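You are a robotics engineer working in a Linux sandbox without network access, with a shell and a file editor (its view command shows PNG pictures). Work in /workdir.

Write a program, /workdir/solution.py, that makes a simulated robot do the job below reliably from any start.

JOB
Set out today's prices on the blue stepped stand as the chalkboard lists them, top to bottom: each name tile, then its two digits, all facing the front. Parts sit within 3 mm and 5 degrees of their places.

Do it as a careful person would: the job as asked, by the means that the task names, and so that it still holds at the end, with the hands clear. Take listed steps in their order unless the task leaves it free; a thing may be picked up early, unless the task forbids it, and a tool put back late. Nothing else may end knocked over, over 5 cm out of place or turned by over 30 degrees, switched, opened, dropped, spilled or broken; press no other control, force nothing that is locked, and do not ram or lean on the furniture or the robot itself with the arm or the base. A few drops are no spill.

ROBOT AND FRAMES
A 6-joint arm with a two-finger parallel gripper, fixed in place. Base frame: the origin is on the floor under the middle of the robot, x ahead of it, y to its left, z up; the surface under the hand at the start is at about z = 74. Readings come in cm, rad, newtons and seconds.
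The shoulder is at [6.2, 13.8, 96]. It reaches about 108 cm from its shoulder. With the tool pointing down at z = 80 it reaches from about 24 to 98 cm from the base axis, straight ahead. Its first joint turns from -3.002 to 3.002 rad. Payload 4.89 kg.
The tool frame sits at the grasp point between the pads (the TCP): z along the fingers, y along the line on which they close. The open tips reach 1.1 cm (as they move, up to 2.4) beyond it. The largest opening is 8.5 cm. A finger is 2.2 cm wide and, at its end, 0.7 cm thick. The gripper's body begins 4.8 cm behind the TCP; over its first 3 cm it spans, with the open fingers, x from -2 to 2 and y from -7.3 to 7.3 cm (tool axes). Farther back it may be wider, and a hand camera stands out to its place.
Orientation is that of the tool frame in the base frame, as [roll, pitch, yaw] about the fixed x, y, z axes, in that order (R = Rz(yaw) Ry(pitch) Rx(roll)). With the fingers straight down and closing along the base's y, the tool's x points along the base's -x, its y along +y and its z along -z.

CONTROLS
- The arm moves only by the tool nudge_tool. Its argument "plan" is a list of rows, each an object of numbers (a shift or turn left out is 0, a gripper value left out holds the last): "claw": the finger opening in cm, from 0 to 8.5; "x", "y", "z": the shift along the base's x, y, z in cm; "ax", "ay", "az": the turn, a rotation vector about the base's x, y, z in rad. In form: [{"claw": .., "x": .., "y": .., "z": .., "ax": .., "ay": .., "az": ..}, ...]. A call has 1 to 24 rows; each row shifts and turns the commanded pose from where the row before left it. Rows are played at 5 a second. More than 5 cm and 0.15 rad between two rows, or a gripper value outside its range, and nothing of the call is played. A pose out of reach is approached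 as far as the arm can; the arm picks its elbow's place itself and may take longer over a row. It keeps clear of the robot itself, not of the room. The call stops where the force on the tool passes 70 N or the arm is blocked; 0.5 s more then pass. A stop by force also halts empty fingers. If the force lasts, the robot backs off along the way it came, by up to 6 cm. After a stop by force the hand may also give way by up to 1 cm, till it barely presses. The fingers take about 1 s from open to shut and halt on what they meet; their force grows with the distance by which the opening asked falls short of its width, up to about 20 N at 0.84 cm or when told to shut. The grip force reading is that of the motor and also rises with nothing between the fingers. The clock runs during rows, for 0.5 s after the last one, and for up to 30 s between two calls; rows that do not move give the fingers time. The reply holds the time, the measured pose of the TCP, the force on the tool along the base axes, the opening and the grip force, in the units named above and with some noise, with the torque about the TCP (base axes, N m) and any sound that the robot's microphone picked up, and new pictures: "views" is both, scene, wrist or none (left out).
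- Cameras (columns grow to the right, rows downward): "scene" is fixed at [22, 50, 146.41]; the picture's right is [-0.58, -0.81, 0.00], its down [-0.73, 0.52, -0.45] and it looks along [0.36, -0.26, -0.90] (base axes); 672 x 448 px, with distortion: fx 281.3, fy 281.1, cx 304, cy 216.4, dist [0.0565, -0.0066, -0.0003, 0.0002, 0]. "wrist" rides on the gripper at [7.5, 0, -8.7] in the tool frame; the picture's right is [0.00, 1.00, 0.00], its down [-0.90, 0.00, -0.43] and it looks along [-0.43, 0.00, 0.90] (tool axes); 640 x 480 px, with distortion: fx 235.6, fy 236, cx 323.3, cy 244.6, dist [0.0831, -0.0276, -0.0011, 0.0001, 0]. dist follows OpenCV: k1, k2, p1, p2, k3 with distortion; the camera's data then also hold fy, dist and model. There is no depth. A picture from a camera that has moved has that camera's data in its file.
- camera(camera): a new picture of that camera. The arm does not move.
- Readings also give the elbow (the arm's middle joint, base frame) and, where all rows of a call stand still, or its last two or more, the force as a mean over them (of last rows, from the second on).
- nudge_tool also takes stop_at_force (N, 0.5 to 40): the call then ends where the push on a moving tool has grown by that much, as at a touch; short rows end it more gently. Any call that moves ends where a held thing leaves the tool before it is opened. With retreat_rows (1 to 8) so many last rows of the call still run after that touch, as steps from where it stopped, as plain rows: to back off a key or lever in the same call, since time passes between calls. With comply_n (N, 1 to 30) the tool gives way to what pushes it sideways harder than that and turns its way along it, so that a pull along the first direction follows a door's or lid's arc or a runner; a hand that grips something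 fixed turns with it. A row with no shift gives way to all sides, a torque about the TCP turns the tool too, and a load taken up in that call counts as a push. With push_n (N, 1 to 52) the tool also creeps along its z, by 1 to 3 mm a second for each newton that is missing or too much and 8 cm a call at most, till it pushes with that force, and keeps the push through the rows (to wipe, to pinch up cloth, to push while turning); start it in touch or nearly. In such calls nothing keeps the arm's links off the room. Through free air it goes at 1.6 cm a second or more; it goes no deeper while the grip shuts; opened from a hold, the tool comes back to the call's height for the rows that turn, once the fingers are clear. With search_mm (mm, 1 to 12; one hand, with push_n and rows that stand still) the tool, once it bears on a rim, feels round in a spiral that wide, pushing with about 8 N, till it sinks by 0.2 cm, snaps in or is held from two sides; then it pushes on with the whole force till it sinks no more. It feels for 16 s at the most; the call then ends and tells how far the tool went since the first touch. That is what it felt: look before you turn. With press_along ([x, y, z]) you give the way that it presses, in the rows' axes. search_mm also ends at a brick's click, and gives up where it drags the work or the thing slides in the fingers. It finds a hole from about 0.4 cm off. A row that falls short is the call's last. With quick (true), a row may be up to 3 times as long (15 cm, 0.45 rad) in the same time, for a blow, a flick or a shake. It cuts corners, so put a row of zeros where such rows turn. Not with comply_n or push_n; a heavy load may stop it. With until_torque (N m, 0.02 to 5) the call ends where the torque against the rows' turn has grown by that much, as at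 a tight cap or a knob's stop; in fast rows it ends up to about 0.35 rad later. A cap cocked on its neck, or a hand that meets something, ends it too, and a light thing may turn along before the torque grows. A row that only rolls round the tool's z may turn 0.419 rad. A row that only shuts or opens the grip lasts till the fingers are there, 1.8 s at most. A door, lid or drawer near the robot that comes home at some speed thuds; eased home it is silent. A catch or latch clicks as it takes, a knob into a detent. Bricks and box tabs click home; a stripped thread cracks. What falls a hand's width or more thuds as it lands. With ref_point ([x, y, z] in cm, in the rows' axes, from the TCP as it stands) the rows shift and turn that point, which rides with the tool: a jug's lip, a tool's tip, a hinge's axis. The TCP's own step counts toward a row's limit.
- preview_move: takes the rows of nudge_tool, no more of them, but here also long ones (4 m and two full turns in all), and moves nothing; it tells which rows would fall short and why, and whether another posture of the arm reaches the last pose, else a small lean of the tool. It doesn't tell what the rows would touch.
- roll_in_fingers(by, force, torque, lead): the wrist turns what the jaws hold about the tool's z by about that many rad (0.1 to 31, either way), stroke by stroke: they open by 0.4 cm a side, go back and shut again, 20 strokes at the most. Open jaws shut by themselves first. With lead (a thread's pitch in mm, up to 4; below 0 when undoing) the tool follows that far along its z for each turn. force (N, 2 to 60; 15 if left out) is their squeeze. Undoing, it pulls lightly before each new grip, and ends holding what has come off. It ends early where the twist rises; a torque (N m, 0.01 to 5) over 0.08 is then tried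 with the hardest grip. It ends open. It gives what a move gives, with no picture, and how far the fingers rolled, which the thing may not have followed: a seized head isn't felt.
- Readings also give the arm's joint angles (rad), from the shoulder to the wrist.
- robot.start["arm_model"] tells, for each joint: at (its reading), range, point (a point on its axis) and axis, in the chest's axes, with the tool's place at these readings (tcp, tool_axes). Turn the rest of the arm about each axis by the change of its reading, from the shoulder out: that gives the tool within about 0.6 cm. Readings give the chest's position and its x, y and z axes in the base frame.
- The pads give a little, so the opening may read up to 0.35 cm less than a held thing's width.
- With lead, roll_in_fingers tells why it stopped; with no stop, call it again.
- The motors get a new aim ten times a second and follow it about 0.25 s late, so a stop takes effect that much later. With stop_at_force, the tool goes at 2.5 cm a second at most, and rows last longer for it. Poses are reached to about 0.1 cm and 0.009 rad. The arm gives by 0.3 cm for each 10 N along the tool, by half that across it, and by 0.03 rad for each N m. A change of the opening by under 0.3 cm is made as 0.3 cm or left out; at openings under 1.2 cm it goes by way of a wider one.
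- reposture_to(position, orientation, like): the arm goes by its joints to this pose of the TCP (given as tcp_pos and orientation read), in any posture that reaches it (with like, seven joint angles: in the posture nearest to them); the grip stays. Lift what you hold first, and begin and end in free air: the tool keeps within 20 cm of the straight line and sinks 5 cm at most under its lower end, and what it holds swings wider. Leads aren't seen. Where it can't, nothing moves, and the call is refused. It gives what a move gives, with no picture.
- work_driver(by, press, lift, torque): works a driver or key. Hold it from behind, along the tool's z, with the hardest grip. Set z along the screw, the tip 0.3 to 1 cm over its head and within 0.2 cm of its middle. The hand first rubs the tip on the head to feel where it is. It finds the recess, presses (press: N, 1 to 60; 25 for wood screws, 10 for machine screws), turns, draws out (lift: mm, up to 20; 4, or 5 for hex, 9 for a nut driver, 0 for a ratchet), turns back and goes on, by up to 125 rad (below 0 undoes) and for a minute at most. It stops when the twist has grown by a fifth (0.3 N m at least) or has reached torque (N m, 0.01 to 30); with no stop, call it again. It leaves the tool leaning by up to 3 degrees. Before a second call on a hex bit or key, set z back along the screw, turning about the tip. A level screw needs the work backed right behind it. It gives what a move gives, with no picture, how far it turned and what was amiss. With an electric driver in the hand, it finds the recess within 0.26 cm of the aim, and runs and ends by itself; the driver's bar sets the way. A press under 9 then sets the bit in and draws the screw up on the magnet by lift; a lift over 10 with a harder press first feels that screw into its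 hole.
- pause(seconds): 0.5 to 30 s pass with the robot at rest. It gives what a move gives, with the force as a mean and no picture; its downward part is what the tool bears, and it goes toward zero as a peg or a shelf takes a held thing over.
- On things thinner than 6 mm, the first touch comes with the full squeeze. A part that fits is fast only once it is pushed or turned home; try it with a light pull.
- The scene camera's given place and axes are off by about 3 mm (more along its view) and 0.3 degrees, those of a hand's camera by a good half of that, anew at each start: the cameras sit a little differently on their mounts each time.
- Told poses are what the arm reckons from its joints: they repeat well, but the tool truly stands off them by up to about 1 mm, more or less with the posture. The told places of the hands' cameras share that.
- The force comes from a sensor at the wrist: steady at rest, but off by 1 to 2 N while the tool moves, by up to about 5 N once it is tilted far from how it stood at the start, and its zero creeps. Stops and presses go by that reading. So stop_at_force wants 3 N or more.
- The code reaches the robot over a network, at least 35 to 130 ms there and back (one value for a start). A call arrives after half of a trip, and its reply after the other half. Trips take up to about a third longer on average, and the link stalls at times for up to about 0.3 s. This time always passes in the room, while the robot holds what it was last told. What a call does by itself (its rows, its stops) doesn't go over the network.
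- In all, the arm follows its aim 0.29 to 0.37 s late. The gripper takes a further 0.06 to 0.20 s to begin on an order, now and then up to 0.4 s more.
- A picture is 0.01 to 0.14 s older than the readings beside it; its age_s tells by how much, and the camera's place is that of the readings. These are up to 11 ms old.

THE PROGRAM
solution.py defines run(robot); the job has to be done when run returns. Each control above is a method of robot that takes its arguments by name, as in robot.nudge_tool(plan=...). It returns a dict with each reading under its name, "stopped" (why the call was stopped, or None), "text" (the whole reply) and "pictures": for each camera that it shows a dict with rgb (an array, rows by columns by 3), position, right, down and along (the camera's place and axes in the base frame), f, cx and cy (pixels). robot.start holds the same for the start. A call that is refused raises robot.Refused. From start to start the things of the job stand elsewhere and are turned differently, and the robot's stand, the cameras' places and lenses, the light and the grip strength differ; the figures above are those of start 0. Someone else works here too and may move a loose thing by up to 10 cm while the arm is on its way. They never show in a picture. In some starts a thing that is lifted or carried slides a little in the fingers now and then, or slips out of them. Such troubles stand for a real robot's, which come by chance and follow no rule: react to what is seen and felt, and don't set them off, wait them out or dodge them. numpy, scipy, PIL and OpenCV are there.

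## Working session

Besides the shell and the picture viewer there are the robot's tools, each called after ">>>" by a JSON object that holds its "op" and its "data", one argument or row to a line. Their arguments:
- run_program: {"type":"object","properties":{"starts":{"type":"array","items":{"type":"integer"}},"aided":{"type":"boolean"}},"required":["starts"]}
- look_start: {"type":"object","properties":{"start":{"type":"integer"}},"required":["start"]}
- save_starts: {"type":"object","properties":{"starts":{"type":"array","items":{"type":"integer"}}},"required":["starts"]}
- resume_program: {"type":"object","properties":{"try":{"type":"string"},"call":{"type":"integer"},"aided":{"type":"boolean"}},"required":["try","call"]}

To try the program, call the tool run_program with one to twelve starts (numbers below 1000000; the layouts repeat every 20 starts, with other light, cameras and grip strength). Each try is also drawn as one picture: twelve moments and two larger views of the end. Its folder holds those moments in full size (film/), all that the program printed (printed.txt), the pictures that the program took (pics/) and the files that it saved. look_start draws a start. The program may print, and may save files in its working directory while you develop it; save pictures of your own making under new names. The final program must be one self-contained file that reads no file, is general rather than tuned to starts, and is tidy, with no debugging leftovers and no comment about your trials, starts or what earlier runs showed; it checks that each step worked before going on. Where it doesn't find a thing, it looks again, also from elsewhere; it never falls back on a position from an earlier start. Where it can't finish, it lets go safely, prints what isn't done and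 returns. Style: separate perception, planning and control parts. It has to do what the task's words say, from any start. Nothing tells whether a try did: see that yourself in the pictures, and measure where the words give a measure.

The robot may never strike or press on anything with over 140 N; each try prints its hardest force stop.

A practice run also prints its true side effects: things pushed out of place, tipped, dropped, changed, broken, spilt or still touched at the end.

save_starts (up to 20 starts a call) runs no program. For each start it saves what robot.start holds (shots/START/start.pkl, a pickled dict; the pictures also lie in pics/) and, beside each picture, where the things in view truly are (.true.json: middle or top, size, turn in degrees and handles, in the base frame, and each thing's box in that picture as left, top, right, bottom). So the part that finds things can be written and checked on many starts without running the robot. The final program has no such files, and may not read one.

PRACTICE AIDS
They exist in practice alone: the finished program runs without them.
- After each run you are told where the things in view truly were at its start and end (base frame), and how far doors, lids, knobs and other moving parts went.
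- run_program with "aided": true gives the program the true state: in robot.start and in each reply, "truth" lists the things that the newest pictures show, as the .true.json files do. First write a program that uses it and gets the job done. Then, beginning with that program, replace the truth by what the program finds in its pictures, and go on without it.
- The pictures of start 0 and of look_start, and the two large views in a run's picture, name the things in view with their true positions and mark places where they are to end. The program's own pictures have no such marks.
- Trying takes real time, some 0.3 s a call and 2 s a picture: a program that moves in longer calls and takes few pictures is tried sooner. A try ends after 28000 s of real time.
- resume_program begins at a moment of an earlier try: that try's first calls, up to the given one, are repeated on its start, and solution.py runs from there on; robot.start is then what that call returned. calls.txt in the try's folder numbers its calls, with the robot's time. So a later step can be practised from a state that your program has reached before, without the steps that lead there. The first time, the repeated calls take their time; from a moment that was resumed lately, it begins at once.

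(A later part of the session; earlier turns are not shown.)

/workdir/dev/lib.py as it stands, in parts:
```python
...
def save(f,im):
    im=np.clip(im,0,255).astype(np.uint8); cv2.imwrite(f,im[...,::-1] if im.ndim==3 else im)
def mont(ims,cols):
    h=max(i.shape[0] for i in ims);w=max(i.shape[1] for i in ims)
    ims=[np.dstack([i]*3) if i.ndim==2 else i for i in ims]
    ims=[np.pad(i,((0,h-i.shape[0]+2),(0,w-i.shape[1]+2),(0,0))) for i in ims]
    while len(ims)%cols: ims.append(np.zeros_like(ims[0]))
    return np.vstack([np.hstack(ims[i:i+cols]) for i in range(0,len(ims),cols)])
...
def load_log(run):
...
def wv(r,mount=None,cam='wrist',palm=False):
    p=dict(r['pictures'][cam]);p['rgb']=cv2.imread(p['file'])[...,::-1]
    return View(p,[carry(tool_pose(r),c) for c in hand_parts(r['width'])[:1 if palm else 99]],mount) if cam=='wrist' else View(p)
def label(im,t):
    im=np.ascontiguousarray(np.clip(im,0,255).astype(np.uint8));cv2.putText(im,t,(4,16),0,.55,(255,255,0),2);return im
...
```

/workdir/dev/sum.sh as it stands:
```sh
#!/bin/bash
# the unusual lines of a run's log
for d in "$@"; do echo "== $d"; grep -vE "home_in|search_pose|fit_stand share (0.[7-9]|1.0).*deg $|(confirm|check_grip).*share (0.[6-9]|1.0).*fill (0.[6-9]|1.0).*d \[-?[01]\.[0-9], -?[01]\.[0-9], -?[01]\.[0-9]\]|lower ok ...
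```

```bash
cd /workdir; N=170 W=210 dev/sum.sh runs/013_start2 | tail -n +12
```

```text
  [105] track_tile try_to_set/check_grip n5(3, 0) share 0.82 n51 fill 0.95 d [-0.4, -0.7, -8.9]mm [0.1, 0.1, 0.0]deg 
  [146] track_tile try_to_set/check_grip d7(3, 2) share 0.71 n30 fill 0.98 d [-4.5, -0.2, -3.9]mm [0.2, 3.1, 0.0]deg 
  [149] track_tile try_to_set/check_grip d7(3, 2) share 0.67 n37 fill 1.00 d [1.6, -0.3, -5.8]mm [0.0, -1.1, -0.0]deg 
  [155] lower FAILED d [-0.9, -0.2, -4.6]mm [-0.0, 0.4, -0.0]deg F [-0.5, 0.0, 0.5] 
  [158] track_tile try_to_set/check_grip d7(3, 2) share 0.78 n43 fill 0.97 d [2.8, 0.4, 9.8]mm [-0.0, -2.0, 0.0]deg 
  [162] track_tile try_to_set/check_grip d7(3, 2) share 0.86 n36 fill 0.99 d [0.2, -0.3, -6.6]mm [0.0, 1.2, -0.0]deg 0.5s
  [165] track_tile try_to_set/check_grip d7(3, 2) share 0.78 n43 fill 0.99 d [-0.5, 0.2, 6.2]mm [-0.1, -1.2, 0.0]deg 
  [233] track_tile try_to_set/check_grip n4(1, 0) share 0.83 n64 fill 1.00 d [-0.5, -0.4, -10.5]mm [0.1, 2.5, 0.1]deg 
    [291] STOP set_out/bring/set_down/try_to_set/go 467.7 stopped in row 9: the held thing left the tool; the commanded pose is  [47.05, 34.62, 87.44] [-0.7, -0.4, -0.1] 0.0
  [294] stray_places [(1.09, [38.0, 32.0, 75.0]), (1.11, [45.0, 32.0, 75.0])] 
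  [300] solve_tile n3(0, 0) 3 views share 0.91 n239 fill 1.00 (41.26,32.27,74.68,y158.1,up[-0.01, -1.0, -0.02]) gap -0.10 1.3s
  [300] orient_tile (41.26,32.27,74.70,y158.1,up[-0.0, 1.0, 0.0]) False [0.0, 0.0, 0.0, 0.0] 
  [300] next_move MOVE reg n3(0, 0) t=484.6 from (41.26,32.27,74.70,y158.1,up[-0.0, 1.0, 0.0]) known False w5.6 o7.4 side -0.7 tilt 45 to (32.36,32.67,79.00,y-20.0,up[1.0, 0.0, 0.0]) 0.8s
  [313] track_tile try_to_set/check_grip n3(0, 0) share 0.55 n31 fill 0.72 d [0.4, -0.0, -0.2]mm [-0.0, -0.1, -1.0]deg 
  [319] track_tile try_to_set/check_grip n3(0, 0) share 0.59 n33 fill 0.74 d [-1.3, -1.7, -0.1]mm [0.0, -0.0, 0.8]deg 
  [322] track_tile release/confirm n3(0, 0) share 0.81 n57 fill 1.00 d [0.0, -3.0, 0.0]mm [-3.3, -0.0, -0.0]deg 
  [322] orient_tile (32.25,32.39,79.00,y-20.0,up[1.0, -0.0, 0.0]) False [0.0, 0.0, 0.0, 0.0] 
  [325] orient_tile (32.25,32.39,79.00,y160.0,up[-1.0, -0.0, -0.0]) True [0.38, 0.96, 0.0, 0.0] 
  [325] next_move MOVE reg n3(0, 0) t=535.3 from (32.25,32.39,79.00,y160.0,up[-1.0, -0.0, -0.0]) known True w1.4 o3.2 side -0.8 tilt 53 to (32.36,32.67,76.80,y-40.0,U) 2.5s
  [328] track_tile come_to/confirm n3(0, 0) share 0.88 n68 fill 1.00 d [-0.0, 2.1, -0.5]mm [-3.4, -0.0, 0.0]deg 
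  [346] next_move MOVE dir n3(0, 0) t=573.4 from (32.34,32.60,76.80,y-40.0,U) known True w1.4 o3.4 side 1.0 tilt 0 to None 
  [361] track_tile try_to_set/check_grip n3(0, 0) share 0.73 n47 fill 0.64 d [-0.8, -0.4, -6.4]mm [0.1, -1.6, 0.0]deg 
  [364] track_tile try_to_set/check_grip n3(0, 0) share 0.74 n57 fill 0.73 d [0.9, 0.2, 6.3]mm [-0.1, 1.6, 0.1]deg 
  [369] track_tile try_to_set/check_grip n3(0, 0) share 0.70 n45 fill 0.63 d [-0.6, 0.0, -4.9]mm [0.0, -1.0, 0.1]deg 
  [413] shows_print n4(1, 0) 0.69 False 
  [413] shows_print n5(3, 0) 0.70 True 
  [423] stray_places [(0.94, [50.0, 42.0, 81.0]), (1.06, [55.0, 37.0, 81.0])] 
  [429] solve_tile n4(1, 0) 3 views share 0.86 n178 fill 0.89 (52.00,39.08,81.37,y135.4,up[-0.15, -0.02, 0.99]) gap -1.38 1.4s
  [429] orient_tile (52.00,39.08,81.37,y-44.6,up[0.15, 0.02, 0.99]) True [0.0, 0.0, 0.98, 0.45] 
  [429] next_move MOVE dir n4(1, 0) t=710.9 from (52.00,39.08,81.37,y-44.6,up[0.15, 0.02, 0.99]) known True w1.4 o3.4 side 1.0 tilt 9 to None 
  [444] track_tile try_to_set/check_grip n4(1, 0) share 0.82 n51 fill 0.82 d [-1.6, -0.8, -9.3]mm [0.1, 0.0, -0.0]deg 
  [447] track_tile try_to_set/check_grip n4(1, 0) share 0.74 n57 fill 1.00 d [-0.3, 0.4, -2.2]mm [-0.0, -0.5, -0.0]deg 
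  [453] lower FAILED d [0.1, -1.3, -4.3]mm [-0.4, 0.2, 0.1]deg F [-0.7, 0.5, 0.5] 
  [461] lower FAILED d [0.7, -0.5, -6.6]mm [-0.0, -0.5, 0.1]deg F [-1.2, 0.4, 0.0] 
  [464] track_tile try_to_set/check_grip n4(1, 0) share 0.78 n60 fill 1.00 d [0.7, -0.3, 2.3]mm [0.1, 0.2, 0.1]deg 
  [467] lower FAILED d [-1.1, 0.8, -6.8]mm [0.3, 0.1, 0.0]deg F [-2.0, 0.5, -1.0] 
  [468] parking_spot (37.31,23.48,76.80,y-60.0,U) 
  [475] track_tile try_to_set/check_grip n4(1, 0) share 0.81 n62 fill 0.98 d [2.5, 0.5, 9.4]mm [0.3, 1.1, -0.0]deg 
  [478] next_move MOVE dir n4(1, 0) t=780.6 from (37.47,23.43,76.80,y-60.7,U) known True w1.4 o3.4 side 1.0 tilt 0 to None 
  [487] track_tile try_to_set/check_grip n4(1, 0) share 0.81 n62 fill 0.97 d [-0.9, -0.5, -8.2]mm [0.1, -0.7, -0.1]deg 
  [493] lower FAILED d [-1.2, 0.0, -4.5]mm [-0.2, -0.1, -0.1]deg F [-2.9, 1.2, -1.5] 
  [502] lower FAILED d [-1.6, -0.0, -4.5]mm [0.1, 0.3, -0.0]deg F [-0.9, 0.2, -1.4] 
  [511] lower FAILED d [0.5, -0.1, -6.5]mm [-0.1, 0.0, 0.0]deg F [-0.4, 0.1, 0.0] 
  [517] lower FAILED d [-1.1, -0.4, -5.8]mm [-0.1, -0.1, 0.0]deg F [-0.6, 0.9, -0.9] 
  [518] parking_spot (42.96,22.07,76.80,y-40.0,U) 
  [520] track_tile try_to_set/check_grip n4(1, 0) share 0.82 n63 fill 0.96 d [2.1, 0.4, 8.4]mm [0.1, 1.2, 0.2]deg 
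  [526] next_move MOVE reg n4(1, 0) t=846.5 from (42.93,22.04,76.80,y-39.8,U) known True w1.4 o3.2 side 1.0 tilt 0 to (37.31,23.48,76.80,y-40.0,U) 1.8s
  [540] track_tile try_to_set/check_grip n4(1, 0) share 0.82 n56 fill 1.00 d [-1.1, -0.7, -3.7]mm [0.0, 0.3, -0.0]deg 
  [543] next_move MOVE reg n4(1, 0) t=871.9 from (37.39,23.46,76.80,y-40.0,U) known True w1.4 o3.2 side -1.0 tilt 7 to (37.31,23.48,76.80,y-40.0,U) 1.6s
  [563] next_move MOVE reg n4(1, 0) t=903.8 from (37.26,23.41,76.80,y-39.6,U) known True w1.4 o3.2 side -1.0 tilt 0 to (37.31,23.48,76.80,y-40.0,U) 1.6s
  [578] next_move MOVE reg n4(1, 0) t=926.5 from (37.29,23.44,76.80,y-40.3,U) known True w1.4 o3.2 side 1.0 tilt 0 to (33.77,27.02,76.80,y-40.0,U) 1.4s
  [588] track_tile try_to_set/check_grip n4(1, 0) share 0.77 n59 fill 1.00 d [-0.2, -0.4, -5.9]mm [0.0, 1.8, 0.2]deg 0.5s
  [594] next_move MOVE reg n4(1, 0) t=954.2 from (33.80,26.98,76.80,y-41.4,U) known True w1.4 o3.2 side -1.0 tilt 0 to (33.77,27.02,76.80,y-60.0,U) 1.5s
  [606] track_tile try_to_set/check_grip n4(1, 0) share 0.74 n57 fill 1.00 d [2.8, -0.1, -5.3]mm [-0.0, 1.6, 0.2]deg 
  [612] track_tile release/confirm n4(1, 0) share 0.75 n58 fill 0.98 d [-3.5, -0.4, 0.0]mm [0.0, 0.0, -0.2]deg 
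  [612] next_move MOVE reg n4(1, 0) t=983.9 from (33.56,27.30,76.80,y-60.2,U) known True w1.4 o3.2 side 1.0 tilt 0 to (35.89,29.14,76.80,y-60.0,U) 1.6s
  [624] track_tile try_to_set/check_grip n4(1, 0) share 0.78 n60 fill 1.00 d [-1.5, -0.5, -4.7]mm [0.3, -1.7, 0.1]deg 0.5s
  [633] track_tile release/confirm n4(1, 0) share 0.83 n64 fill 0.98 d [2.7, -0.3, 0.0]mm [0.0, 0.0, 0.6]deg 
  [633] next_move MOVE reg n4(1, 0) t=1016.7 from (36.00,28.89,76.80,y-59.4,U) known True w1.4 o3.2 side -1.0 tilt 0 to (35.89,29.14,76.80,y-60.0,U) 1.8s
  [643] track_tile try_to_set/check_grip n4(1, 0) share 0.73 n56 fill 0.82 d [-0.4, -0.1, 3.7]mm [0.0, 0.0, 0.0]deg 0.5s
  [649] next_move MOVE reg n4(1, 0) t=1045.3 from (35.89,29.16,76.80,y-59.8,U) known True w1.4 o3.2 side 1.0 tilt 0 to (35.89,29.14,76.80,y-60.0,U) 1.8s
  [660] track_tile try_to_set/check_grip n4(1, 0) share 0.79 n61 fill 0.99 d [-1.4, -0.7, -4.5]mm [0.5, -1.4, 0.0]deg 0.6s
  [666] next_move MOVE reg n4(1, 0) t=1074.6 from (36.07,29.06,76.80,y-61.9,U) known True w1.4 o3.2 side 1.0 tilt 0 to (35.89,29.14,76.80,y-60.0,U) 1.6s
  [683] next_move MOVE reg n4(1, 0) t=1098.9 from (35.89,29.12,76.80,y-60.1,U) known True w1.4 o3.2 side -1.0 tilt 0 to (35.89,29.14,76.80,y-60.0,U) 1.8s
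  [694] track_tile try_to_set/check_grip n4(1, 0) share 0.74 n57 fill 0.99 d [1.7, -0.3, -4.9]mm [0.1, 1.2, 0.2]deg 
  [700] track_tile release/confirm n4(1, 0) share 0.86 n66 fill 0.98 d [-2.6, -0.1, 0.0]mm [0.0, 0.0, -0.6]deg 
  [700] next_move MOVE reg n4(1, 0) t=1128.1 from (35.76,29.36,76.80,y-60.6,U) known True w1.4 o3.2 side 1.0 tilt 8 to (35.89,29.14,76.80,y-60.0,U) 1.7s
  [718] next_move MOVE reg n4(1, 0) t=1157.9 from (35.90,29.23,76.80,y-60.3,U) known True w1.4 o3.2 side 1.0 tilt 0 to (35.89,29.14,76.80,y-60.0,U) 1.8s
  [726] track_tile try_to_set/check_grip n4(1, 0) share 0.82 n63 fill 1.00 d [-2.2, -0.8, -5.1]mm [0.1, -1.1, 0.1]deg 
  [735] next_move MOVE reg n4(1, 0) t=1182.5 from (36.07,29.07,76.80,y-60.3,U) known True w1.4 o3.2 side 1.0 tilt 0 to (33.77,27.02,76.80,y-60.0,U) 1.7s
    [744] STOP set_out/bring/take 1195.9 stopped in row 4: the held thing left the tool; the commanded pose is  [36.03, 29.05, 85.88] [-0.3, 0.6, -0.7] 0.0
  [747] stray_places [(1.18, [35.0, 25.0, 75.0]), (1.18, [31.0, 30.0, 75.0])] 
  [753] solve_tile n4(1, 0) 3 views share 0.88 n206 fill 0.98 (33.63,28.19,74.64,y121.6,up[0.01, 1.0, 0.03]) gap -0.18 1.5s
  [753] orient_tile (33.63,28.19,74.70,y121.6,up[0.0, 1.0, 0.0]) False [0.0, 0.0, 0.0, 0.0] 
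  [753] next_move MOVE reg n4(1, 0) t=1212.2 from (33.63,28.19,74.70,y121.6,up[0.0, 1.0, 0.0]) known False w5.6 o7.4 side 0.7 tilt 45 to (30.23,30.55,79.00,y-20.0,up[-1.0, 0.0, 0.0]) 
    [760] STOP set_out/bring/take 1230.7 stopped in row 4: the held thing left the tool; the commanded pose is  [33.89, 27.76, 84.68] [-0.7, -0.5, -4.1] 3.44
  [763] stray_places [(1.2, [35.0, 26.0, 75.0]), (1.2, [32.0, 31.0, 75.0])] 
  [769] solve_tile n4(1, 0) 3 views share 0.86 n194 fill 0.98 (33.70,28.56,74.63,y120.8,up[-0.0, 1.0, 0.03]) gap -0.18 1.5s
  [769] orient_tile (33.70,28.56,74.70,y120.8,up[-0.0, 1.0, 0.0]) False [0.0, 0.0, 0.0, 0.0] 
  [769] next_move DRAG freeing_drag n4(1, 0) from (33.70,28.56,74.70,y120.8,up[-0.0, 1.0, 0.0]) by [-1.9  1.9 -0. ] 
    [776] STOP set_out/bring/nudge/come_to 1260.5 stopped in row 8: the force on the tool changed by as much as was aske [33.7, 28.46, 77.79] [-0.1, 0.4, 0.0] 0.0
  [781] stray_places [(1.21, [33.0, 28.0, 75.0]), (1.2, [30.0, 32.0, 75.0])] 
  [787] solve_tile n4(1, 0) 3 views share 0.86 n204 fill 0.98 (31.88,30.43,74.66,y120.8,up[-0.0, 1.0, 0.03]) gap -0.12 1.4s
  [787] orient_tile (31.88,30.43,74.70,y120.8,up[-0.0, 1.0, 0.0]) False [0.0, 0.0, 0.0, 0.0] 
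  [787] next_move DRAG freeing_drag n4(1, 0) from (31.88,30.43,74.70,y120.8,up[-0.0, 1.0, 0.0]) by [-1.9  1.9 -0. ] 
    [794] STOP set_out/bring/nudge/come_to 1294.0 stopped in row 8: the force on the tool changed by as much as was aske [31.92, 30.43, 77.8] [-0.7, 0.2, 0.1] 0.0
  [799] stray_places [(1.21, [31.0, 30.0, 75.0]), (1.2, [28.0, 34.0, 75.0])] 
  [805] solve_tile n4(1, 0) 3 views share 0.91 n233 fill 0.97 (30.06,32.28,74.68,y120.8,up[-0.01, 1.0, 0.02]) gap -0.11 1.4s
  [805] orient_tile (30.06,32.28,74.70,y120.8,up[-0.0, 1.0, 0.0]) False [0.0, 0.0, 0.0, 0.0] 
  [805] next_move DRAG freeing_drag n4(1, 0) from (30.06,32.28,74.70,y120.8,up[-0.0, 1.0, 0.0]) by [-1.9  1.9 -0. ] 
    [813] STOP set_out/bring/nudge/come_to 1331.0 stopped in row 8: the force on the tool changed by as much as was aske [30.07, 32.21, 77.8] [-0.8, 0.1, 0.1] 0.0
  [818] stray_places [(1.21, [29.0, 31.0, 75.0]), (1.2, [27.0, 36.0, 75.0])] 
  [824] solve_tile n4(1, 0) 3 views share 0.90 n231 fill 0.97 (28.24,34.12,74.67,y-59.1,up[-0.0, -1.0, 0.03]) gap -0.11 1.6s
  [824] orient_tile (28.24,34.12,74.70,y120.9,up[0.0, 1.0, 0.0]) False [0.0, 0.0, 0.0, 0.0] 
  [824] next_move DRAG freeing_drag n4(1, 0) from (28.24,34.12,74.70,y120.9,up[0.0, 1.0, 0.0]) by [-1.9  1.9 -0. ] 
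    [832] STOP set_out/bring/nudge/come_to 1371.2 stopped in row 8: the force on the tool changed by as much as was aske [28.27, 34.07, 77.81] [-0.9, 0.0, 0.1] 0.0
  [837] stray_places [(1.21, [28.0, 33.0, 75.0]), (1.2, [25.0, 38.0, 75.0])] 
  [843] solve_tile n4(1, 0) 3 views share 0.89 n228 fill 0.97 (26.38,35.94,74.67,y121.0,up[0.0, 1.0, 0.02]) gap -0.09 1.6s
  [843] orient_tile (26.38,35.94,74.70,y121.0,up[0.0, 1.0, 0.0]) False [0.0, 0.0, 0.0, 0.0] 
  [843] next_move MOVE reg n4(1, 0) t=1393.5 from (26.38,35.94,74.70,y121.0,up[0.0, 1.0, 0.0]) known False w5.6 o7.4 side -0.7 tilt 45 to (30.23,30.55,79.00,y-20.0,up[-1.0, 0.0, 0.0]) 0.6s
  [854] track_tile try_to_set/check_grip n4(1, 0) share 0.81 n65 fill 0.36 d [0.9, 1.2, -0.3]mm [0.0, -0.0, 0.3]deg 0.6s
  [860] track_tile try_to_set/check_grip n4(1, 0) share 0.88 n70 fill 0.32 d [-0.2, 0.6, 0.2]mm [-0.0, 0.0, -0.8]deg 
  [863] track_tile release/confirm n4(1, 0) share 0.81 n65 fill 0.38 d [0.0, -0.2, -0.1]mm [0.0, 0.0, -0.0]deg 
  [863] orient_tile (30.22,30.53,79.00,y-20.0,up[-1.0, 0.0, 0.0]) False [0.0, 0.0, 0.0, 0.0] 
  [865] orient_tile (30.22,30.53,79.00,y160.0,up[1.0, 0.0, -0.0]) True [0.43, 0.99, 0.0, 0.0] 
  [865] next_move MOVE reg n4(1, 0) t=1431.7 from (30.22,30.53,79.00,y160.0,up[1.0, 0.0, -0.0]) known True w1.4 o3.2 side 0.8 tilt 53 to (33.77,27.02,76.80,y-60.0,U) 2.5s
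  [868] track_tile come_to/confirm n4(1, 0) share 0.94 n72 fill 0.57 d [0.0, 0.4, 0.1]mm [-0.0, -0.0, 0.0]deg 
  [876] track_tile try_to_set/check_grip n4(1, 0) share 0.93 n65 fill 0.97 d [2.3, -0.3, -0.1]mm [0.0, -0.0, 0.0]deg 0.5s
  [883] next_move MOVE dir n4(1, 0) t=1466.6 from (33.86,26.97,76.80,y-60.3,U) known True w1.4 o3.4 side 1.0 tilt 0 to None 
  [891] track_tile try_to_set/check_grip n4(1, 0) share 0.81 n62 fill 0.91 d [0.1, -0.4, -2.2]mm [0.0, -0.4, -0.2]deg 
  [905] shows_print n5(3, 0) 0.69 False 
  [915] stray_places [(0.83, [62.0, 13.0, 76.0]), (0.46, [69.0, 11.0, 76.0]), (0.5, [33.0, 64.0, 76.0]), (0.39, [47.0, 56.0, 77.0]), (0.57, [39.0, 69.0, 76.0]), (0.42, [46.0, 64.0, 76.0]), (0.92, [56.0, 48.0, 8
  [921] solve_tile n5(3, 0) 3 views share 0.86 n179 fill 0.80 (58.27,45.20,85.77,y135.4,up[-0.16, -0.01, 0.99]) gap -1.41 1.5s
  [921] orient_tile (58.27,45.20,85.77,y-44.6,up[0.16, 0.01, 0.99]) True [0.0, 0.0, 0.98, 0.35] 
  [921] next_move MOVE dir n5(3, 0) t=1532.6 from (58.27,45.20,85.77,y-44.6,up[0.16, 0.01, 0.99]) known True w1.4 o3.4 side 1.0 tilt 9 to None 
The prices are set out.
END clock 1594.6 calls 955
```

```bash
cd /workdir; grep -E "^ +\[(9[5-9]|10[0-9]|11[0-5]|22[3-9]|23[0-9]|24[0-3])\]" runs/013_start2/out.txt | cut -c1-220; grep -E "^ +\[(44[0-9]|45[0-9]|46[0-9])\]" runs/013_start2/out.txt | cut -c1-220
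```

```text
  [100] track_tile try_to_set/check_grip n5(3, 0) share 0.79 n61 fill 0.98 d [-0.2, -0.2, 2.0]mm [0.0, -0.2, -0.2]deg 
  [100] fit_stand share 0.88 n180 fill 1.00 d [0.5, -0.2, -0.1]mm [0.0, 0.0, -0.1]deg 
  [102] home_in [-0.3  0.1 -0.8] 
    [104] STOP set_out/bring/set_down/try_to_set/lower 178.2 stopped in row 5: the force on the tool changed by as much as was aske [58.06, 45.51, 88.22] [-0.3, 0.6, 1.1] 1.4
  [104] lower ok d [0.0, -0.5, -1.3]mm [-0.3, -0.1, -0.0]deg F [-0.3, 0.6, 1.1] 
  [105] track_tile try_to_set/check_grip n5(3, 0) share 0.82 n51 fill 0.95 d [-0.4, -0.7, -8.9]mm [0.1, 0.1, 0.0]deg 
  [108] track_tile try_to_set/check_grip n5(3, 0) share 0.74 n57 fill 1.00 d [-1.4, 0.3, -1.3]mm [0.0, 1.0, 0.2]deg 
  [108] fit_stand share 0.98 n201 fill 1.00 d [0.3, 0.0, 0.0]mm [0.0, 0.0, -0.1]deg 
  [109] home_in [ 0.3 -0.1 -0.5] 
    [111] STOP set_out/bring/set_down/try_to_set/lower 187.8 stopped in row 5: the force on the tool changed by as much as was aske [58.13, 45.49, 89.48] [-1.0, 0.4, 0.2] 1.4
  [111] lower ok d [0.1, -0.1, -3.5]mm [-0.1, 0.3, -0.2]deg F [-1.0, 0.4, 0.2] 
  [112] track_tile try_to_set/check_grip n5(3, 0) share 0.76 n52 fill 1.00 d [-0.2, 0.1, 0.9]mm [-0.0, -1.0, -0.0]deg 
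  [115] track_tile release/confirm n5(3, 0) share 0.78 n46 fill 0.99 d [1.4, -0.6, 0.0]mm [0.0, 0.0, 1.1]deg 
  [115] next_move MOVE dir d11(3, 1) t=192.4 from (72.39,19.44,77.40,y-23.1,up[0.0, 0.0, 1.0]) known True w1.4 o3.4 side 1.0 tilt 0 to None 
  [224] track_tile come_to/confirm n4(1, 0) share 0.81 n62 fill 0.83 d [-0.3, 0.4, 0.0]mm [0.0, 0.0, -0.2]deg 
  [233] track_tile try_to_set/check_grip n4(1, 0) share 0.83 n64 fill 1.00 d [-0.5, -0.4, -10.5]mm [0.1, 2.5, 0.1]deg 
  [233] fit_stand share 0.85 n86 fill 1.00 d [0.6, 0.3, -0.1]mm [0.0, 0.0, 0.1]deg 
  [237] home_in [ 0.3 -0.8 -0.8] 
    [239] STOP set_out/bring/set_down/try_to_set/lower 386.6 stopped in row 5: the force on the tool changed by as much as was aske [51.69, 39.42, 85.0] [-0.6, 0.0, -0.3] 1.4
  [239] lower ok d [0.0, 0.3, -0.6]mm [-0.2, 0.3, 0.4]deg F [-0.6, 0.0, -0.3] 
  [240] track_tile try_to_set/check_grip n4(1, 0) share 0.77 n51 fill 1.00 d [0.7, -0.3, 0.6]mm [0.0, -1.1, 0.0]deg 
  [243] track_tile release/confirm n4(1, 0) share 0.90 n53 fill 0.98 d [1.1, -0.9, 0.0]mm [0.0, 0.0, 0.2]deg 
  [243] next_move MOVE dir d6(1, 1) t=391.4 from (60.83,9.15,77.40,y-23.1,up[0.0, 0.0, 1.0]) known True w1.4 o3.4 side 1.0 tilt 0 to None 
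  [441] home_in [-0.1 -0.1 -1.1] 
    [443] STOP set_out/bring/set_down/try_to_set/lower 733.9 stopped in row 5: the force on the tool changed by as much as was aske [51.75, 39.31, 83.88] [-0.8, 0.3, 0.8] 1.4
  [443] lower ok d [-0.1, 0.1, -1.5]mm [0.3, 0.0, -0.1]deg F [-0.8, 0.3, 0.8] 
  [444] track_tile try_to_set/check_grip n4(1, 0) share 0.82 n51 fill 0.82 d [-1.6, -0.8, -9.3]mm [0.1, 0.0, -0.0]deg 
  [447] track_tile try_to_set/check_grip n4(1, 0) share 0.74 n57 fill 1.00 d [-0.3, 0.4, -2.2]mm [-0.0, -0.5, -0.0]deg 
  [447] fit_stand share 0.86 n48 fill 1.00 d [0.3, -0.0, -0.1]mm [0.0, 0.0, -0.0]deg 
  [451] home_in [ 0.5 -0.1 -1. ] 
    [453] STOP set_out/bring/set_down/try_to_set/lower 746.4 stopped in row 5: the force on the tool changed by as much as was aske [52.07, 39.26, 85.3] [-0.7, 0.5, 0.5] 1.4
  [453] lower FAILED d [0.1, -1.3, -4.3]mm [-0.4, 0.2, 0.1]deg F [-0.7, 0.5, 0.5] 
  [456] track_tile try_to_set/check_grip n4(1, 0) share 0.74 n57 fill 1.00 d [0.0, 0.1, 1.4]mm [0.0, -0.8, -0.0]deg 
  [456] fit_stand share 0.78 n45 fill 1.00 d [0.4, -0.0, -0.2]mm [0.0, 0.0, -0.1]deg 
  [459] home_in [-0.  -0.3 -0.1] 
    [461] STOP set_out/bring/set_down/try_to_set/lower 756.4 stopped in row 4: the force on the tool changed by as much as was aske [52.11, 39.1, 85.38] [-1.2, 0.4, 0.0] 1.4
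  [461] lower FAILED d [0.7, -0.5, -6.6]mm [-0.0, -0.5, 0.1]deg F [-1.2, 0.4, 0.0] 
  [464] track_tile try_to_set/check_grip n4(1, 0) share 0.78 n60 fill 1.00 d [0.7, -0.3, 2.3]mm [0.1, 0.2, 0.1]deg 
  [464] fit_stand share 0.74 n43 fill 1.00 d [0.3, -0.2, -0.1]mm [0.0, 0.0, -0.0]deg 
  [465] home_in [-0.1 -0.2 -0.3] 
    [467] STOP set_out/bring/set_down/try_to_set/lower 764.7 stopped in row 4: the force on the tool changed by as much as was aske [51.84, 39.22, 85.18] [-2.0, 0.5, -1.0] 1.4
  [467] lower FAILED d [-1.1, 0.8, -6.8]mm [0.3, 0.1, 0.0]deg F [-2.0, 0.5, -1.0] 
  [468] parking_spot (37.31,23.48,76.80,y-60.0,up[0.0, 0.0, 1.0]) 
```

```bash
cd /workdir; cat src/40_tiles.py; cat dev/lib.py | head -80
```

```text
# =============================================================================================
# Perception: tiles
# =============================================================================================

COLOUR_BINS = (90, 20, 20)
BOX_CORNERS = box_corners((-1, -1, -1), (1, 1, 1))
BOX_EDGES = np.array([(i, i | bit) for i in range(8) for bit in (1, 2, 4) if not i & bit])
EDGE_ALONG = np.diff(BOX_CORNERS[BOX_EDGES], axis=1)[:, 0] / 2
EDGE_SIDES = BOX_CORNERS[BOX_EDGES].mean(1)
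EDGE_ROUNDING, EDGE_WAYS = 0.16, 8
SAGS = (-0.4, -0.2, 0.15, 0.3, 0.45, 0.6, 0.75, 0.9, 1.1)
DISC = cv2.getStructuringElement(cv2.MORPH_ELLIPSE, (5, 5))


def colour_bins(colours):
    """The bins of hue, saturation and log brightness that a table of colours falls in."""
    hsv = cv2.cvtColor(np.clip(colours, 0, 255).astype(np.float32) / 255, cv2.COLOR_RGB2HSV)
    hsv[..., 0] /= 360
    hsv[..., 2] = 1 + np.log(hsv[..., 2].clip(0.05)) / 3
    return tuple(np.moveaxis((hsv.clip(0, 0.999) * COLOUR_BINS).astype(int), -1, 0))


def colour_shares(colours):
    counts = np.zeros(COLOUR_BINS)
    np.add.at(counts, colour_bins(colours[None]), 1 / len(colours))
    return gaussian_filter(counts, 0.6, mode=("wrap", "nearest", "nearest"))


def backdrop_colours(views, world):
    """How often each colour is seen on and around the table, tiles aside."""
    tiles = world.tile_boxes().grown(0.4)
    colours = []
    for view in views:
        pixels = view.pixel_grid(4).reshape(-1, 2)
        near = np.linalg.norm(view.on_level(pixels, TABLE_Z) - world.stand[:3, 3], axis=1) < 45
        pixels = pixels[near & np.isinf(tiles.first_hit(view.eye, view.rays(pixels)))]
        colours.append(sample_pixels(view.image, pixels[sample_pixels(view.free, pixels) > 0.99]))
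    return colour_shares(np.vstack(colours))


def paint_colours(views, tile, world):
    """How often each colour is to be expected on a tile, in any shade and glare."""
    blank = grid(np.linspace(-0.85, 0.85, 9), [-1, 0, 1], [0.85, 1])
    points = carry(tile.pose, blank[(blank[:, 1] == 0) == (blank[:, 2] == 1)] * tile.half)
    solid = world.boxes(tile) + tile.box().grown(-0.02)
    seen = np.vstack([view.sample(points[view.sees(points) & view.in_sight(points, solid)])
                      for view in views])
    random, count = np.random.default_rng(0), 60000
    light = (seen[random.integers(len(seen), size=count)] / 255) ** 2.2
    light *= np.exp(random.normal(0.1, 0.7, (count, 1)) + random.normal(0, 0.08, (count, 3)))
    glare = np.exp(random.normal(-4.5, 1.8, (count, 1))).clip(0, 0.85)
    light += glare * np.exp(random.normal(0, 0.06, (count, 3)))
    return colour_shares(255 * light ** (1 / 2.2) + random.normal(0, 2, (count, 3)))


def paint_evidence(view, tile, world):
    """For each pixel, from -1 (something else) to 1 (this tile's paint)."""
    rivals = [other.paint for other in world.tiles
              if other is not tile and "name" in (tile.kind, other.kind)]
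    odds = tile.paint / (world.backdrop + 0.7 * np.max(rivals, 0) + 4e-6)
    table = np.clip(np.log(odds + 1e-3) / 1.5, -1, 1).astype(np.float32)
    colours = cv2.GaussianBlur(view.image, (0, 0), 0.6)
    evidence = table[colour_bins(colours)]
    blown_out = (colours.min(2) > 200) & (np.median(colours, 2) > 248)
    return np.where(blown_out, evidence.clip(0), evidence)


def paint_patches(view, tile, world):
    """paint_evidence without thin lines, and with the ink filled in."""
    solid = cv2.morphologyEx(paint_evidence(view, tile, world), cv2.MORPH_OPEN, DISC)
    return np.where(binary_fill_holes(solid > 0), np.maximum(solid, 0.3), solid)


def edge_support(view, where):
    """For each of EDGE_WAYS directions, a picture of how near an edge running that way is."""
    smooth = cv2.GaussianBlur(view.image, (0, 0), 0.8)
    slopes = np.stack([cv2.Sobel(smooth, cv2.CV_16S, *order) for order in ((1, 0), (0, 1))])
    on_edge = where & (cv2.Canny(*slopes, 18, 30, L2gradient=True) > 0)
    doubled = ((slopes[0] + 1j * slopes[1])[on_edge] ** 2).sum(1)
    layers = []
    for way in np.arange(EDGE_WAYS) * np.pi / EDGE_WAYS:
        clear = np.ones(on_edge.shape, np.uint8)
        clear[on_edge] = np.abs(np.angle(-doubled * np.exp(-2j * way))) > 0.75
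        distance = cv2.distanceTransform(clear, cv2.DIST_L2, 3).clip(0, 99)
        layers.append(1 / (1 + (distance / 1.6) ** 2))
    return np.array(layers)


class TileSearch:
    """Scores tile poses near a place by the paint inside their outlines and by their edges."""

    def __init__(self, views, tile, world, place, reach, expected=Boxes()):
        self.views, self.half = views, tile.half
        self.paints, self.sums, self.edges = [], [], []
        solid = world.boxes(tile)
        alike = world.look_alikes(tile).grown(0.1)
        for view in views:
            distance = np.linalg.norm(place - view.eye)
            pixels = view.pixel_grid(2)
            rays = unit(view.rays(pixels))
            near = np.linalg.norm(np.cross(rays, place - view.eye), axis=1) < reach
            depth, twin, own = np.zeros((3, len(rays)))
            depth[near] = solid.first_hit(view.eye, rays[near]).clip(0, 1e3)
            twin[near] = alike.first_hit(view.eye, rays[near])
            own[near] = expected.first_hit(view.eye, rays[near])
            on_table = view.eye[2] + rays[:, 2] * depth < TABLE_Z + 0.05
            behind = np.where(np.isfinite(own), own < depth, ramp(depth - distance, -3, 1))
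            unclaimed, unhidden = (
                view.free * cv2.resize(values.reshape(pixels.shape[:2]).astype(np.float32),
                                       view.free.shape[::-1])
                for values in (twin > depth, np.maximum(on_table, behind)))
            paint = paint_patches(view, tile, world)
            support = edge_support(view, cv2.dilate(paint, None) > -0.5) - 0.4
            paint *= np.where(paint > 0, unclaimed, unhidden)
            self.paints.append(cv2.GaussianBlur(paint, (0, 0), 1.0))
            self.edges.append(np.vstack(support * np.where(support > 0, view.free, unhidden)))
            self.sums.append(np.cumsum(self.paints[-1], 1) * (distance / view.focal[0]) ** 2)

    @staticmethod
    def enclosed(ends, running):
        """The sum of a layer inside each outline, from its running sums along the rows."""
        top, bottom = ends[..., 1].min((1, 2)), ends[..., 1].max((1, 2))
        rows = top[:, None] + (bottom - top)[:, None] * np.linspace(0.02, 0.98, 25, dtype="f")
        first, way = ends[:, :, :1], ends[:, :, 1:] - ends[:, :, :1]
        share = (rows[:, None] - first[..., 1]) / (way[..., 1] + 1e-4)
        columns = np.where(np.abs(share - 0.5) <= 0.5, first[..., 0] + share * way[..., 0], np.nan)
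        sides = np.nan_to_num([np.fmin.reduce(columns, 1), np.fmax.reduce(columns, 1)]) - 0.5
        values = sample_pixels(running, np.stack([sides.clip(0, running.shape[1] - 1),
                                                  np.stack([rows, rows])], -1))
        return (values[1] - values[0]).mean(1) * (bottom - top)

    def edge_ends(self, view, poses):
        corners = (BOX_CORNERS * (self.half - 0.04)) @ poses[:, :3, :3].transpose(0, 2, 1)
        return view.project(corners + poses[:, None, :3, 3]).astype(np.float32)[:, BOX_EDGES]

    def score(self, poses):
        total = -20 * (TABLE_Z - 0.15 - lowest_point(poses, self.half)).clip(0)
        for view, running, edges in zip(self.views, self.sums, self.edges):
            ends = self.edge_ends(view, poses)
            way = ends[:, :, 1] - ends[:, :, 0]
            points = ends[:, :, :1] + way[:, :, None] * np.linspace(0.15, 0.85, 6)[:, None]
            height = len(view.free)
            inside = (points[..., 1] > 0) & (points[..., 1] < height - 1)
            layer = np.round(np.arctan2(way[..., 1], way[..., 0]) / np.pi * EDGE_WAYS) % EDGE_WAYS
            points[..., 1] += height * layer[..., None]
            support = (sample_pixels(edges, points) * inside).mean(2)
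            eyes = np.einsum("nij,ni->nj", poses[:, :3, :3], view.eye - poses[:, :3, 3])
            facing = (eyes[:, None] * EDGE_SIDES - self.half > 0).sum(2)
            shown = np.choose(facing, (0, 1, 0.8)) * ramp(np.linalg.norm(way, axis=2), 3, 20)
            total += self.enclosed(ends, running) + 2.0 * (shown * support).sum(1)
        return total

    def fill(self, pose):
        """The mean paint evidence inside a pose's outline, from -1 to 1."""
        sums = np.zeros(2)
        for view, paint in zip(self.views, self.paints):
            ends = self.edge_ends(view, pose[None])
            sums += [self.enclosed(ends, np.cumsum(layer, 1))[0] for layer in (paint, np.abs(paint))]
        return sums[0] / max(sums[1], 1.0)

    def climb(self, seeds, spread, rounds=14, prefer=lambda poses: 0):
        """The best pose reached by ever smaller random steps from the best seeds."""
        random = np.random.default_rng(0)
        poses, scores = seeds, self.score(seeds) + prefer(seeds)
        for size in np.geomspace(1, 0.06, rounds):
            best = np.argsort(-scores)[:int(24 * size ** 0.6)]
            steps = random.normal(size=(len(best), 480 // len(best), 6)) * spread * size
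            steps *= random.random(steps.shape) < 0.7
            steps[:, 0] = 0
            tries = perturbed(np.repeat(poses[best], steps.shape[1], 0), steps.reshape(-1, 6))
            scores = (self.score(tries) + prefer(tries)).reshape(len(best), -1)
            poses = tries.reshape(len(best), -1, 4, 4)[np.arange(len(best)), scores.argmax(1)]
            scores = scores.max(1)
        return poses[scores.argmax()]


def tile_marks(view, pose, half, solid):
    """Marks on those edges of a tile that this view shows."""
    eye = carry(np.linalg.inv(pose), view.eye)
    marks = []
    for along, sides in zip(EDGE_ALONG, EDGE_SIDES):
        facing = ((eye * sides - half) / np.linalg.norm(eye))[sides != 0]
        middle = sides * (half - EDGE_ROUNDING)
        if facing.min() > 0.12:
            outward = unit(sides)
        elif facing.min() <= 0 < facing.max():
            outward = unit(np.cross(along, eye - middle))
            outward *= np.sign(outward @ sides)
        else:
            continue
        length = half @ along - 0.3
        marks += [(middle + EDGE_ROUNDING * outward + t * along, along, outward)
                  for t in np.linspace(-length, length, max(7, int(4 * length)))]
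    marks = np.array(marks).reshape(-1, 3, 3)
    return marks[view.in_sight(carry(pose, marks[:, 0]), solid)]


def colour_change(profiles):
    """How fast the colour changes, counted only where it leaves that of the inside."""
    inside = profiles[:, :4].mean(1, keepdims=True)
    behind = np.roll(profiles, int(1.75 / PROFILE_STEP), axis=1)
    likeness = 1 / (1 + (np.linalg.norm(behind - inside, axis=2) / 60) ** 2)
    change = np.linalg.norm(slope(profiles), axis=2)
    peaks = change >= maximum_filter(change, size=(1, 5))
    return change * np.where(maximum_filter(peaks * likeness, size=(1, 5)) > 0.4, 1, 0)


def fit_tile(views, tile, pose, world, slack):
    solid = world.boxes(tile).near(pose[:3, 3], 40.0).grown(-0.05)
    return fit_pose(views, pose, lambda view, now: tile_marks(view, now, tile.half, solid),
                    colour_change, 4.0, (2.5, 2, 1.5), slack)


def track_tile(views, tile, expected, world, wander, sags=()):
    """Fit a tile that should be at a pose, but may have wandered along and about its axes.

    It is also tried lower by each of `sags`.
    """
    wander = np.array(wander, float)
    corners = BOX_CORNERS * tile.half

    def distance(poses):
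        moves = (poses - expected)[:, :3] @ np.c_[corners, np.ones(8)].T
        return np.linalg.norm(moves, axis=1).mean(1)

    search = TileSearch(views, tile, world, expected[:3, 3], 9.0, tile.box(expected).grown(0.15))
    random = np.random.default_rng(0)
    steps = random.normal(size=(1200, 6)) * wander * random.choice([0.1, 0.4, 1.0], (1200, 1))
    found = search.climb(perturbed(expected, steps), 0.3 * wander, 12,
                         lambda poses: -0.4 * distance(poses))
    slack = np.minimum(wander, [0.2] * 3 + [0.04] * 3)
    fits = [fit_tile(views, tile, pose, world, slack)
            for pose in [expected, found] + [raised(expected, -sag) for sag in sags]]
    best = max(fits, key=lambda fit: fit.matched - min(4 * distance(fit.pose[None])[0], 3))
    fit = fit_tile(views, tile, best.pose, world, slack)
    fit.fill = search.fill(fit.pose)
    return fit


def stray_places(view, tile, world):
    """Places where this view shows a patch of the tile's paint that no other tile explains."""
    paint = paint_patches(view, tile, world) * view.free
    alike = world.look_alikes(tile).grown(0.3)
    for pose, half in zip(alike.poses, alike.halves):
        corners = carry(pose, BOX_CORNERS * half)
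        if ((corners - view.eye) @ view.pose[:3, 2]).min() > 3:
            cv2.fillConvexPoly(paint, view.outline(corners), 0)
    size = 0.45 * tile.half[0] ** 0.5 * view.focal[0] / (view.eye[2] - TABLE_Z)
    paint = paint.clip(0)
    blobs = cv2.GaussianBlur(paint, (0, 0), size) - cv2.GaussianBlur(paint, (0, 0), 5 * size)
    rows, columns = np.nonzero((blobs > 0.3) & (blobs == maximum_filter(blobs, int(8 * size))))
    if not len(rows):
        return []
    rays = unit(view.rays(np.c_[columns, rows]))
    depths = world.boxes(tile).first_hit(view.eye, rays).clip(0, 1e3)
    places = view.eye + rays * (depths[:, None] - 1.5)
    around = cv2.GaussianBlur(paint, (0, 0), 2.5 * size) - cv2.GaussianBlur(paint, (0, 0), 8 * size)
    return [(float(blobs[row, column] + around[row, column]), place)
            for row, column, place in zip(rows, columns, places)
            if np.linalg.norm(place - tile.last_seen) < 40 and place[2] < TABLE_Z + 18]


def solve_tile(views, tile, world, place):
    """Fit a tile that lies in any way near a place. Which face is which is left open."""
    steps = np.arange(-7, 7.1, 0.5)
    cells = place + grid(steps, steps, steps)
    search = TileSearch(views, tile, world, place, 12.0)
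    votes = np.array([view.sample(cells, paint) for view, paint in zip(views, search.paints)])
    votes = (votes.mean(0) + votes.min(0)).clip(0) * (cells[:, 2] > TABLE_Z)
    votes = gaussian_filter(votes.reshape((len(steps),) * 3), 1 + tile.half[0] / 2, mode="constant")
    middle = cells[votes.argmax()]

    random = np.random.default_rng(0)
    resting = [turn("z", yaw) @ tipped for yaw in np.arange(0, np.pi, 0.1)
               for tipped in (np.eye(3), turn("x", np.pi / 2), turn("y", np.pi / 2))]
    rotations = np.r_[np.tile(resting, (12, 1, 1)), Rotation.random(3000, random).as_matrix()]
    seeds = make_pose(middle + random.normal(0, 0.5, (len(rotations), 3)), rotations)
    search = TileSearch(views, tile, world, middle, 9.0)
    pose = search.climb(seeds, np.array([0.7] * 3 + [0.25] * 3), 24)
    fit = fit_tile(views, tile, pose, world, [0.3] * 3 + [0.08] * 3)
    fit.fill = search.fill(fit.pose)
    return fit


def vertical_axis(pose):
    """Which of a pose's axes is upright; None where it leans."""
    axis = int(np.abs(pose[2, :3]).argmax())
    return axis if abs(pose[2, axis]) > np.cos(np.radians(4)) else None


def settled(pose, half):
    """A fitted pose, made level and set on the table where it is nearly so."""
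    axis = vertical_axis(pose)
    if axis is None:
        return pose
    righting = Rotation.from_rotvec(np.cross(pose[:3, axis] * np.sign(pose[2, axis]), Z_AXIS))
    pose = make_pose(pose[:3, 3], righting.as_matrix() @ pose[:3, :3])
    gap = lowest_point(pose, half) - TABLE_Z
    return raised(pose, -gap) if gap < 0.3 else pose


def resting_wander(pose):
    """How far a tile may have shifted from this pose, along and about its axes."""
    axis = vertical_axis(pose)
    if axis is None:
        return [0.15] * 3 + [0.03] * 3
    level = np.arange(3) != axis
    return np.r_[1.0 * level, 0.1 * ~level]


def gripped_wander(grip):
    """How far a tile may have slid in this grip, along and about its axes."""
    closing = np.abs(grip[:3, 1]) > 0.7
    return np.r_[np.where(closing, 0.05, 1.0), np.where(closing, 0.5, 0.005)]
import glob,pickle,json,time,sys,os
_src=''.join(open(f).read() for f in sorted(glob.glob('/workdir/src/*.py')))
open('/workdir/dev/built.py','w').write(_src)
sys.path.insert(0,'/workdir/dev')
from built import *
import built
def views_of(r,mount=None):
    V={}
    for k,p in r['pictures'].items():
        V[k]=View(p,[carry(tool_pose(r),c) for c in hand_parts(r['width'])],mount) if k=='wrist' else View(p)
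    return V
def start(i): return pickle.load(open(f'/workdir/shots/{i}/start.pkl','rb'))
def save(f,im):
    im=np.clip(im,0,255).astype(np.uint8); cv2.imwrite(f,im[...,::-1] if im.ndim==3 else im)
def mont(ims,cols):
    h=max(i.shape[0] for i in ims);w=max(i.shape[1] for i in ims)
    ims=[np.dstack([i]*3) if i.ndim==2 else i for i in ims]
    ims=[np.pad(i,((0,h-i.shape[0]+2),(0,w-i.shape[1]+2),(0,0))) for i in ims]
    while len(ims)%cols: ims.append(np.zeros_like(ims[0]))
    return np.vstack([np.hstack(ims[i:i+cols]) for i in range(0,len(ims),cols)])
def dots(im,px,col,r=1):
    for p in px.reshape(-1,2): cv2.circle(im,(int(round(p[0])),int(round(p[1]))),r,col,-1)
def ps(p): return None if p is None else f'({p[0,3]:.2f},{p[1,3]:.2f},{p[2,3]:.2f},{np.degrees(yaw_of(p)):.1f})'
np.set_printoptions(precision=3,suppress=True,linewidth=170)
def load_log(run):
    run=run if run.startswith('/') else '/workdir/runs/'+run
    L=pickle.load(open(run+'/log.pkl','rb'))
    files={c:sorted(glob.glob(f'{run}/pics/*_{c}.png')) for c in ('wrist','scene')}
    k={'wrist':0,'scene':0}
    for r in L:
        for c,p in r['pictures'].items():
            while True:
                f=files[c][k[c]];k[c]+=1
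                if np.allclose(json.load(open(f[:-4]+'.json'))['position'],p['position'],atol=.02): break
            p['file']=f
    return L
def pics(L,pat=''):
    import re
    return [r for r in L if 'wrist' in r['pictures'] and re.search(pat,r['tag'])]
def wv(r,mount=None,cam='wrist',palm=False):
    p=dict(r['pictures'][cam]);p['rgb']=cv2.imread(p['file'])[...,::-1]
    return View(p,[carry(tool_pose(r),c) for c in hand_parts(r['width'])[:1 if palm else 99]],mount) if cam=='wrist' else View(p)
def label(im,t):
    im=np.ascontiguousarray(np.clip(im,0,255).astype(np.uint8));cv2.putText(im,t,(4,16),0,.55,(255,255,0),2);return im
RUNS=['006_start0','006_start11']+[f'008_start{i}' for i in range(1,7)]
def stand_of(run): return pickle.load(open(f'/workdir/dev/stand_{run}.pkl','rb'))
def tpose(t): return upright(*t['centre'],np.radians(t['yaw']))
def truth0(L):
    """first sighting of each tile in its rack"""
    T=[]
    for r in pics(L,'start|survey|stand|board|rack'):
        for t in r['truth']:
            if 'tile' in t['name'] and 'rack' not in t['name'] and not any(np.allclose(t['centre'],k['centre'],atol=.5) for k in T): T.append(t)
    return T
def rack_of(T,kind):
    T=[t for t in T if ('name' in t['name'])==(kind=='name')]
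    c=np.mean([t['centre'] for t in T],0);y=np.radians(T[0]['yaw'])
    P=np.array([t['centre'] for t in T])-c
    loc=P@turn('z',y);ideal=np.c_[np.round(loc[:,0]/3.3)*3.3,np.round(loc[:,1]/7)*7]
    y+=np.arctan2((ideal[:,0]*loc[:,1]-ideal[:,1]*loc[:,0]).sum(),(ideal*loc[:,:2]).sum())
    return upright(c[0],c[1],74,y)
def kind_of(t): return 'name' if 'name' in t['name'] else 'digit'
def true_world(run):
    L=load_log(run);p,m=stand_of(run);T=truth0(L)
    w=World(stand=p,racks={k:rack_of(T,k) for k in('name','digit')})
    w.tiles=[Tile(kind_of(t),carry(np.linalg.inv(w.racks[kind_of(t)]),t['centre']),None,tpose(t)) for t in T]
    V=[wv(r,m) for r in pics(L,'survey|stand|rack')]
    for t,q in zip(w.tiles,T): t.name=q['name'];t.paint=paint_colours(V[6:],t,w)
    w.backdrop=backdrop_colours(V,w)
    return L,w,m
def draw_box(im,v,pose,half,col=(0,255,255),k=1,off=(0,0)):
    px=(v.project(carry(pose,BOX_CORNERS*half))+.5-off)*k-.5
    for a,b in BOX_EDGES: cv2.line(im,tuple(np.round(px[a]*16).astype(int).tolist()),tuple(np.round(px[b]*16).astype(int).tolist()),col,1,cv2.LINE_AA,4)
def crop(v,place,r=70,k=2,im=None):
    c=np.round(v.project(place)).astype(int)-r
    im=v.image if im is None else im
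    if im.ndim==2: im=np.dstack([im]*3)
    out=cv2.warpAffine(np.clip(im,0,255).astype(np.uint8),np.array([[1.,0,-c[0]],[0,1,-c[1]]]),(2*r,2*r))
    return cv2.resize(out,None,fx=k,fy=k,interpolation=cv2.INTER_CUBIC),c
NAMES=['tomato','eight','five','cassava','four','two','lime','seven','zero','onion','five','eight','orange','three','five']
```

```bash
cd /workdir/dev; sed -n 80,140p lib.py; cat > t40.py <<'E'
from lib import *
L=load_log('013_start2')
ims=[]
for n in (100,105,108,112,115,233,240,243,444,447,456,464):
    r=L[n];v=wv(r,r['world']['mount'])
    ims.append(label(v.image[100:400,120:520].copy(),str(n)))
save('m.png',mont(ims,4))
for n in range(98,116): print(n,L[n]['tcp_pos'],L[n]['wrist_force'],L[n]['width'],L[n]['grip_force'],L[n]['tag'][-30:])
E
python t40.py
```

```text
NAMES=['tomato','eight','five','cassava','four','two','lime','seven','zero','onion','five','eight','orange','three','five']
def sync(w,r,last={}):
    """bring the model's upright tiles to the truth of this reply"""
    T=[t for t in r['truth'] if 'tile' in t['name'] and 'rack' not in t['name']]
    free=[]
    for q in T:
        same=[t for t in w.tiles if t.name==q['name'] and t.pose is not None and np.linalg.norm(t.pose[:3,3]-q['centre'])<.6]
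        if not same: free.append(q)
    return free
def world_at(run,L,i):
    """the program's world as it was at call i of a run of the real program"""
    run=run if run.startswith('/') else '/workdir/runs/'+run
    W=pickle.load(open(run+'/world.pkl','rb'));s=L[i]['world']
    w=World(s['stand'],s['board'],s['racks'],[Tile(**t) for t in W['tiles']],W['backdrop'])
    for t,(p,k) in zip(w.tiles,s['tiles']): t.pose,t.up_known=p,k
    return w,s
def shots(L,pat,lo=0,hi=10**9):
    import re
    return [i for i,r in enumerate(L) if 'wrist' in r['pictures'] and re.search(pat,r['tag']) and lo<=i<=hi]
def inkim(a): return np.where(np.isnan(a)[...,None],(80,0,80),np.nan_to_num(a)[...,None]*255*np.ones(3))Traceback (most recent call last):
  File "/workdir/dev/t40.py", line 2, in <module>
    L=load_log('013_start2')
  File "/workdir/dev/lib.py", line 33, in load_log
    f=files[c][k[c]];k[c]+=1
      ~~~~~~~~^^^^^^
IndexError: list index out of range
```

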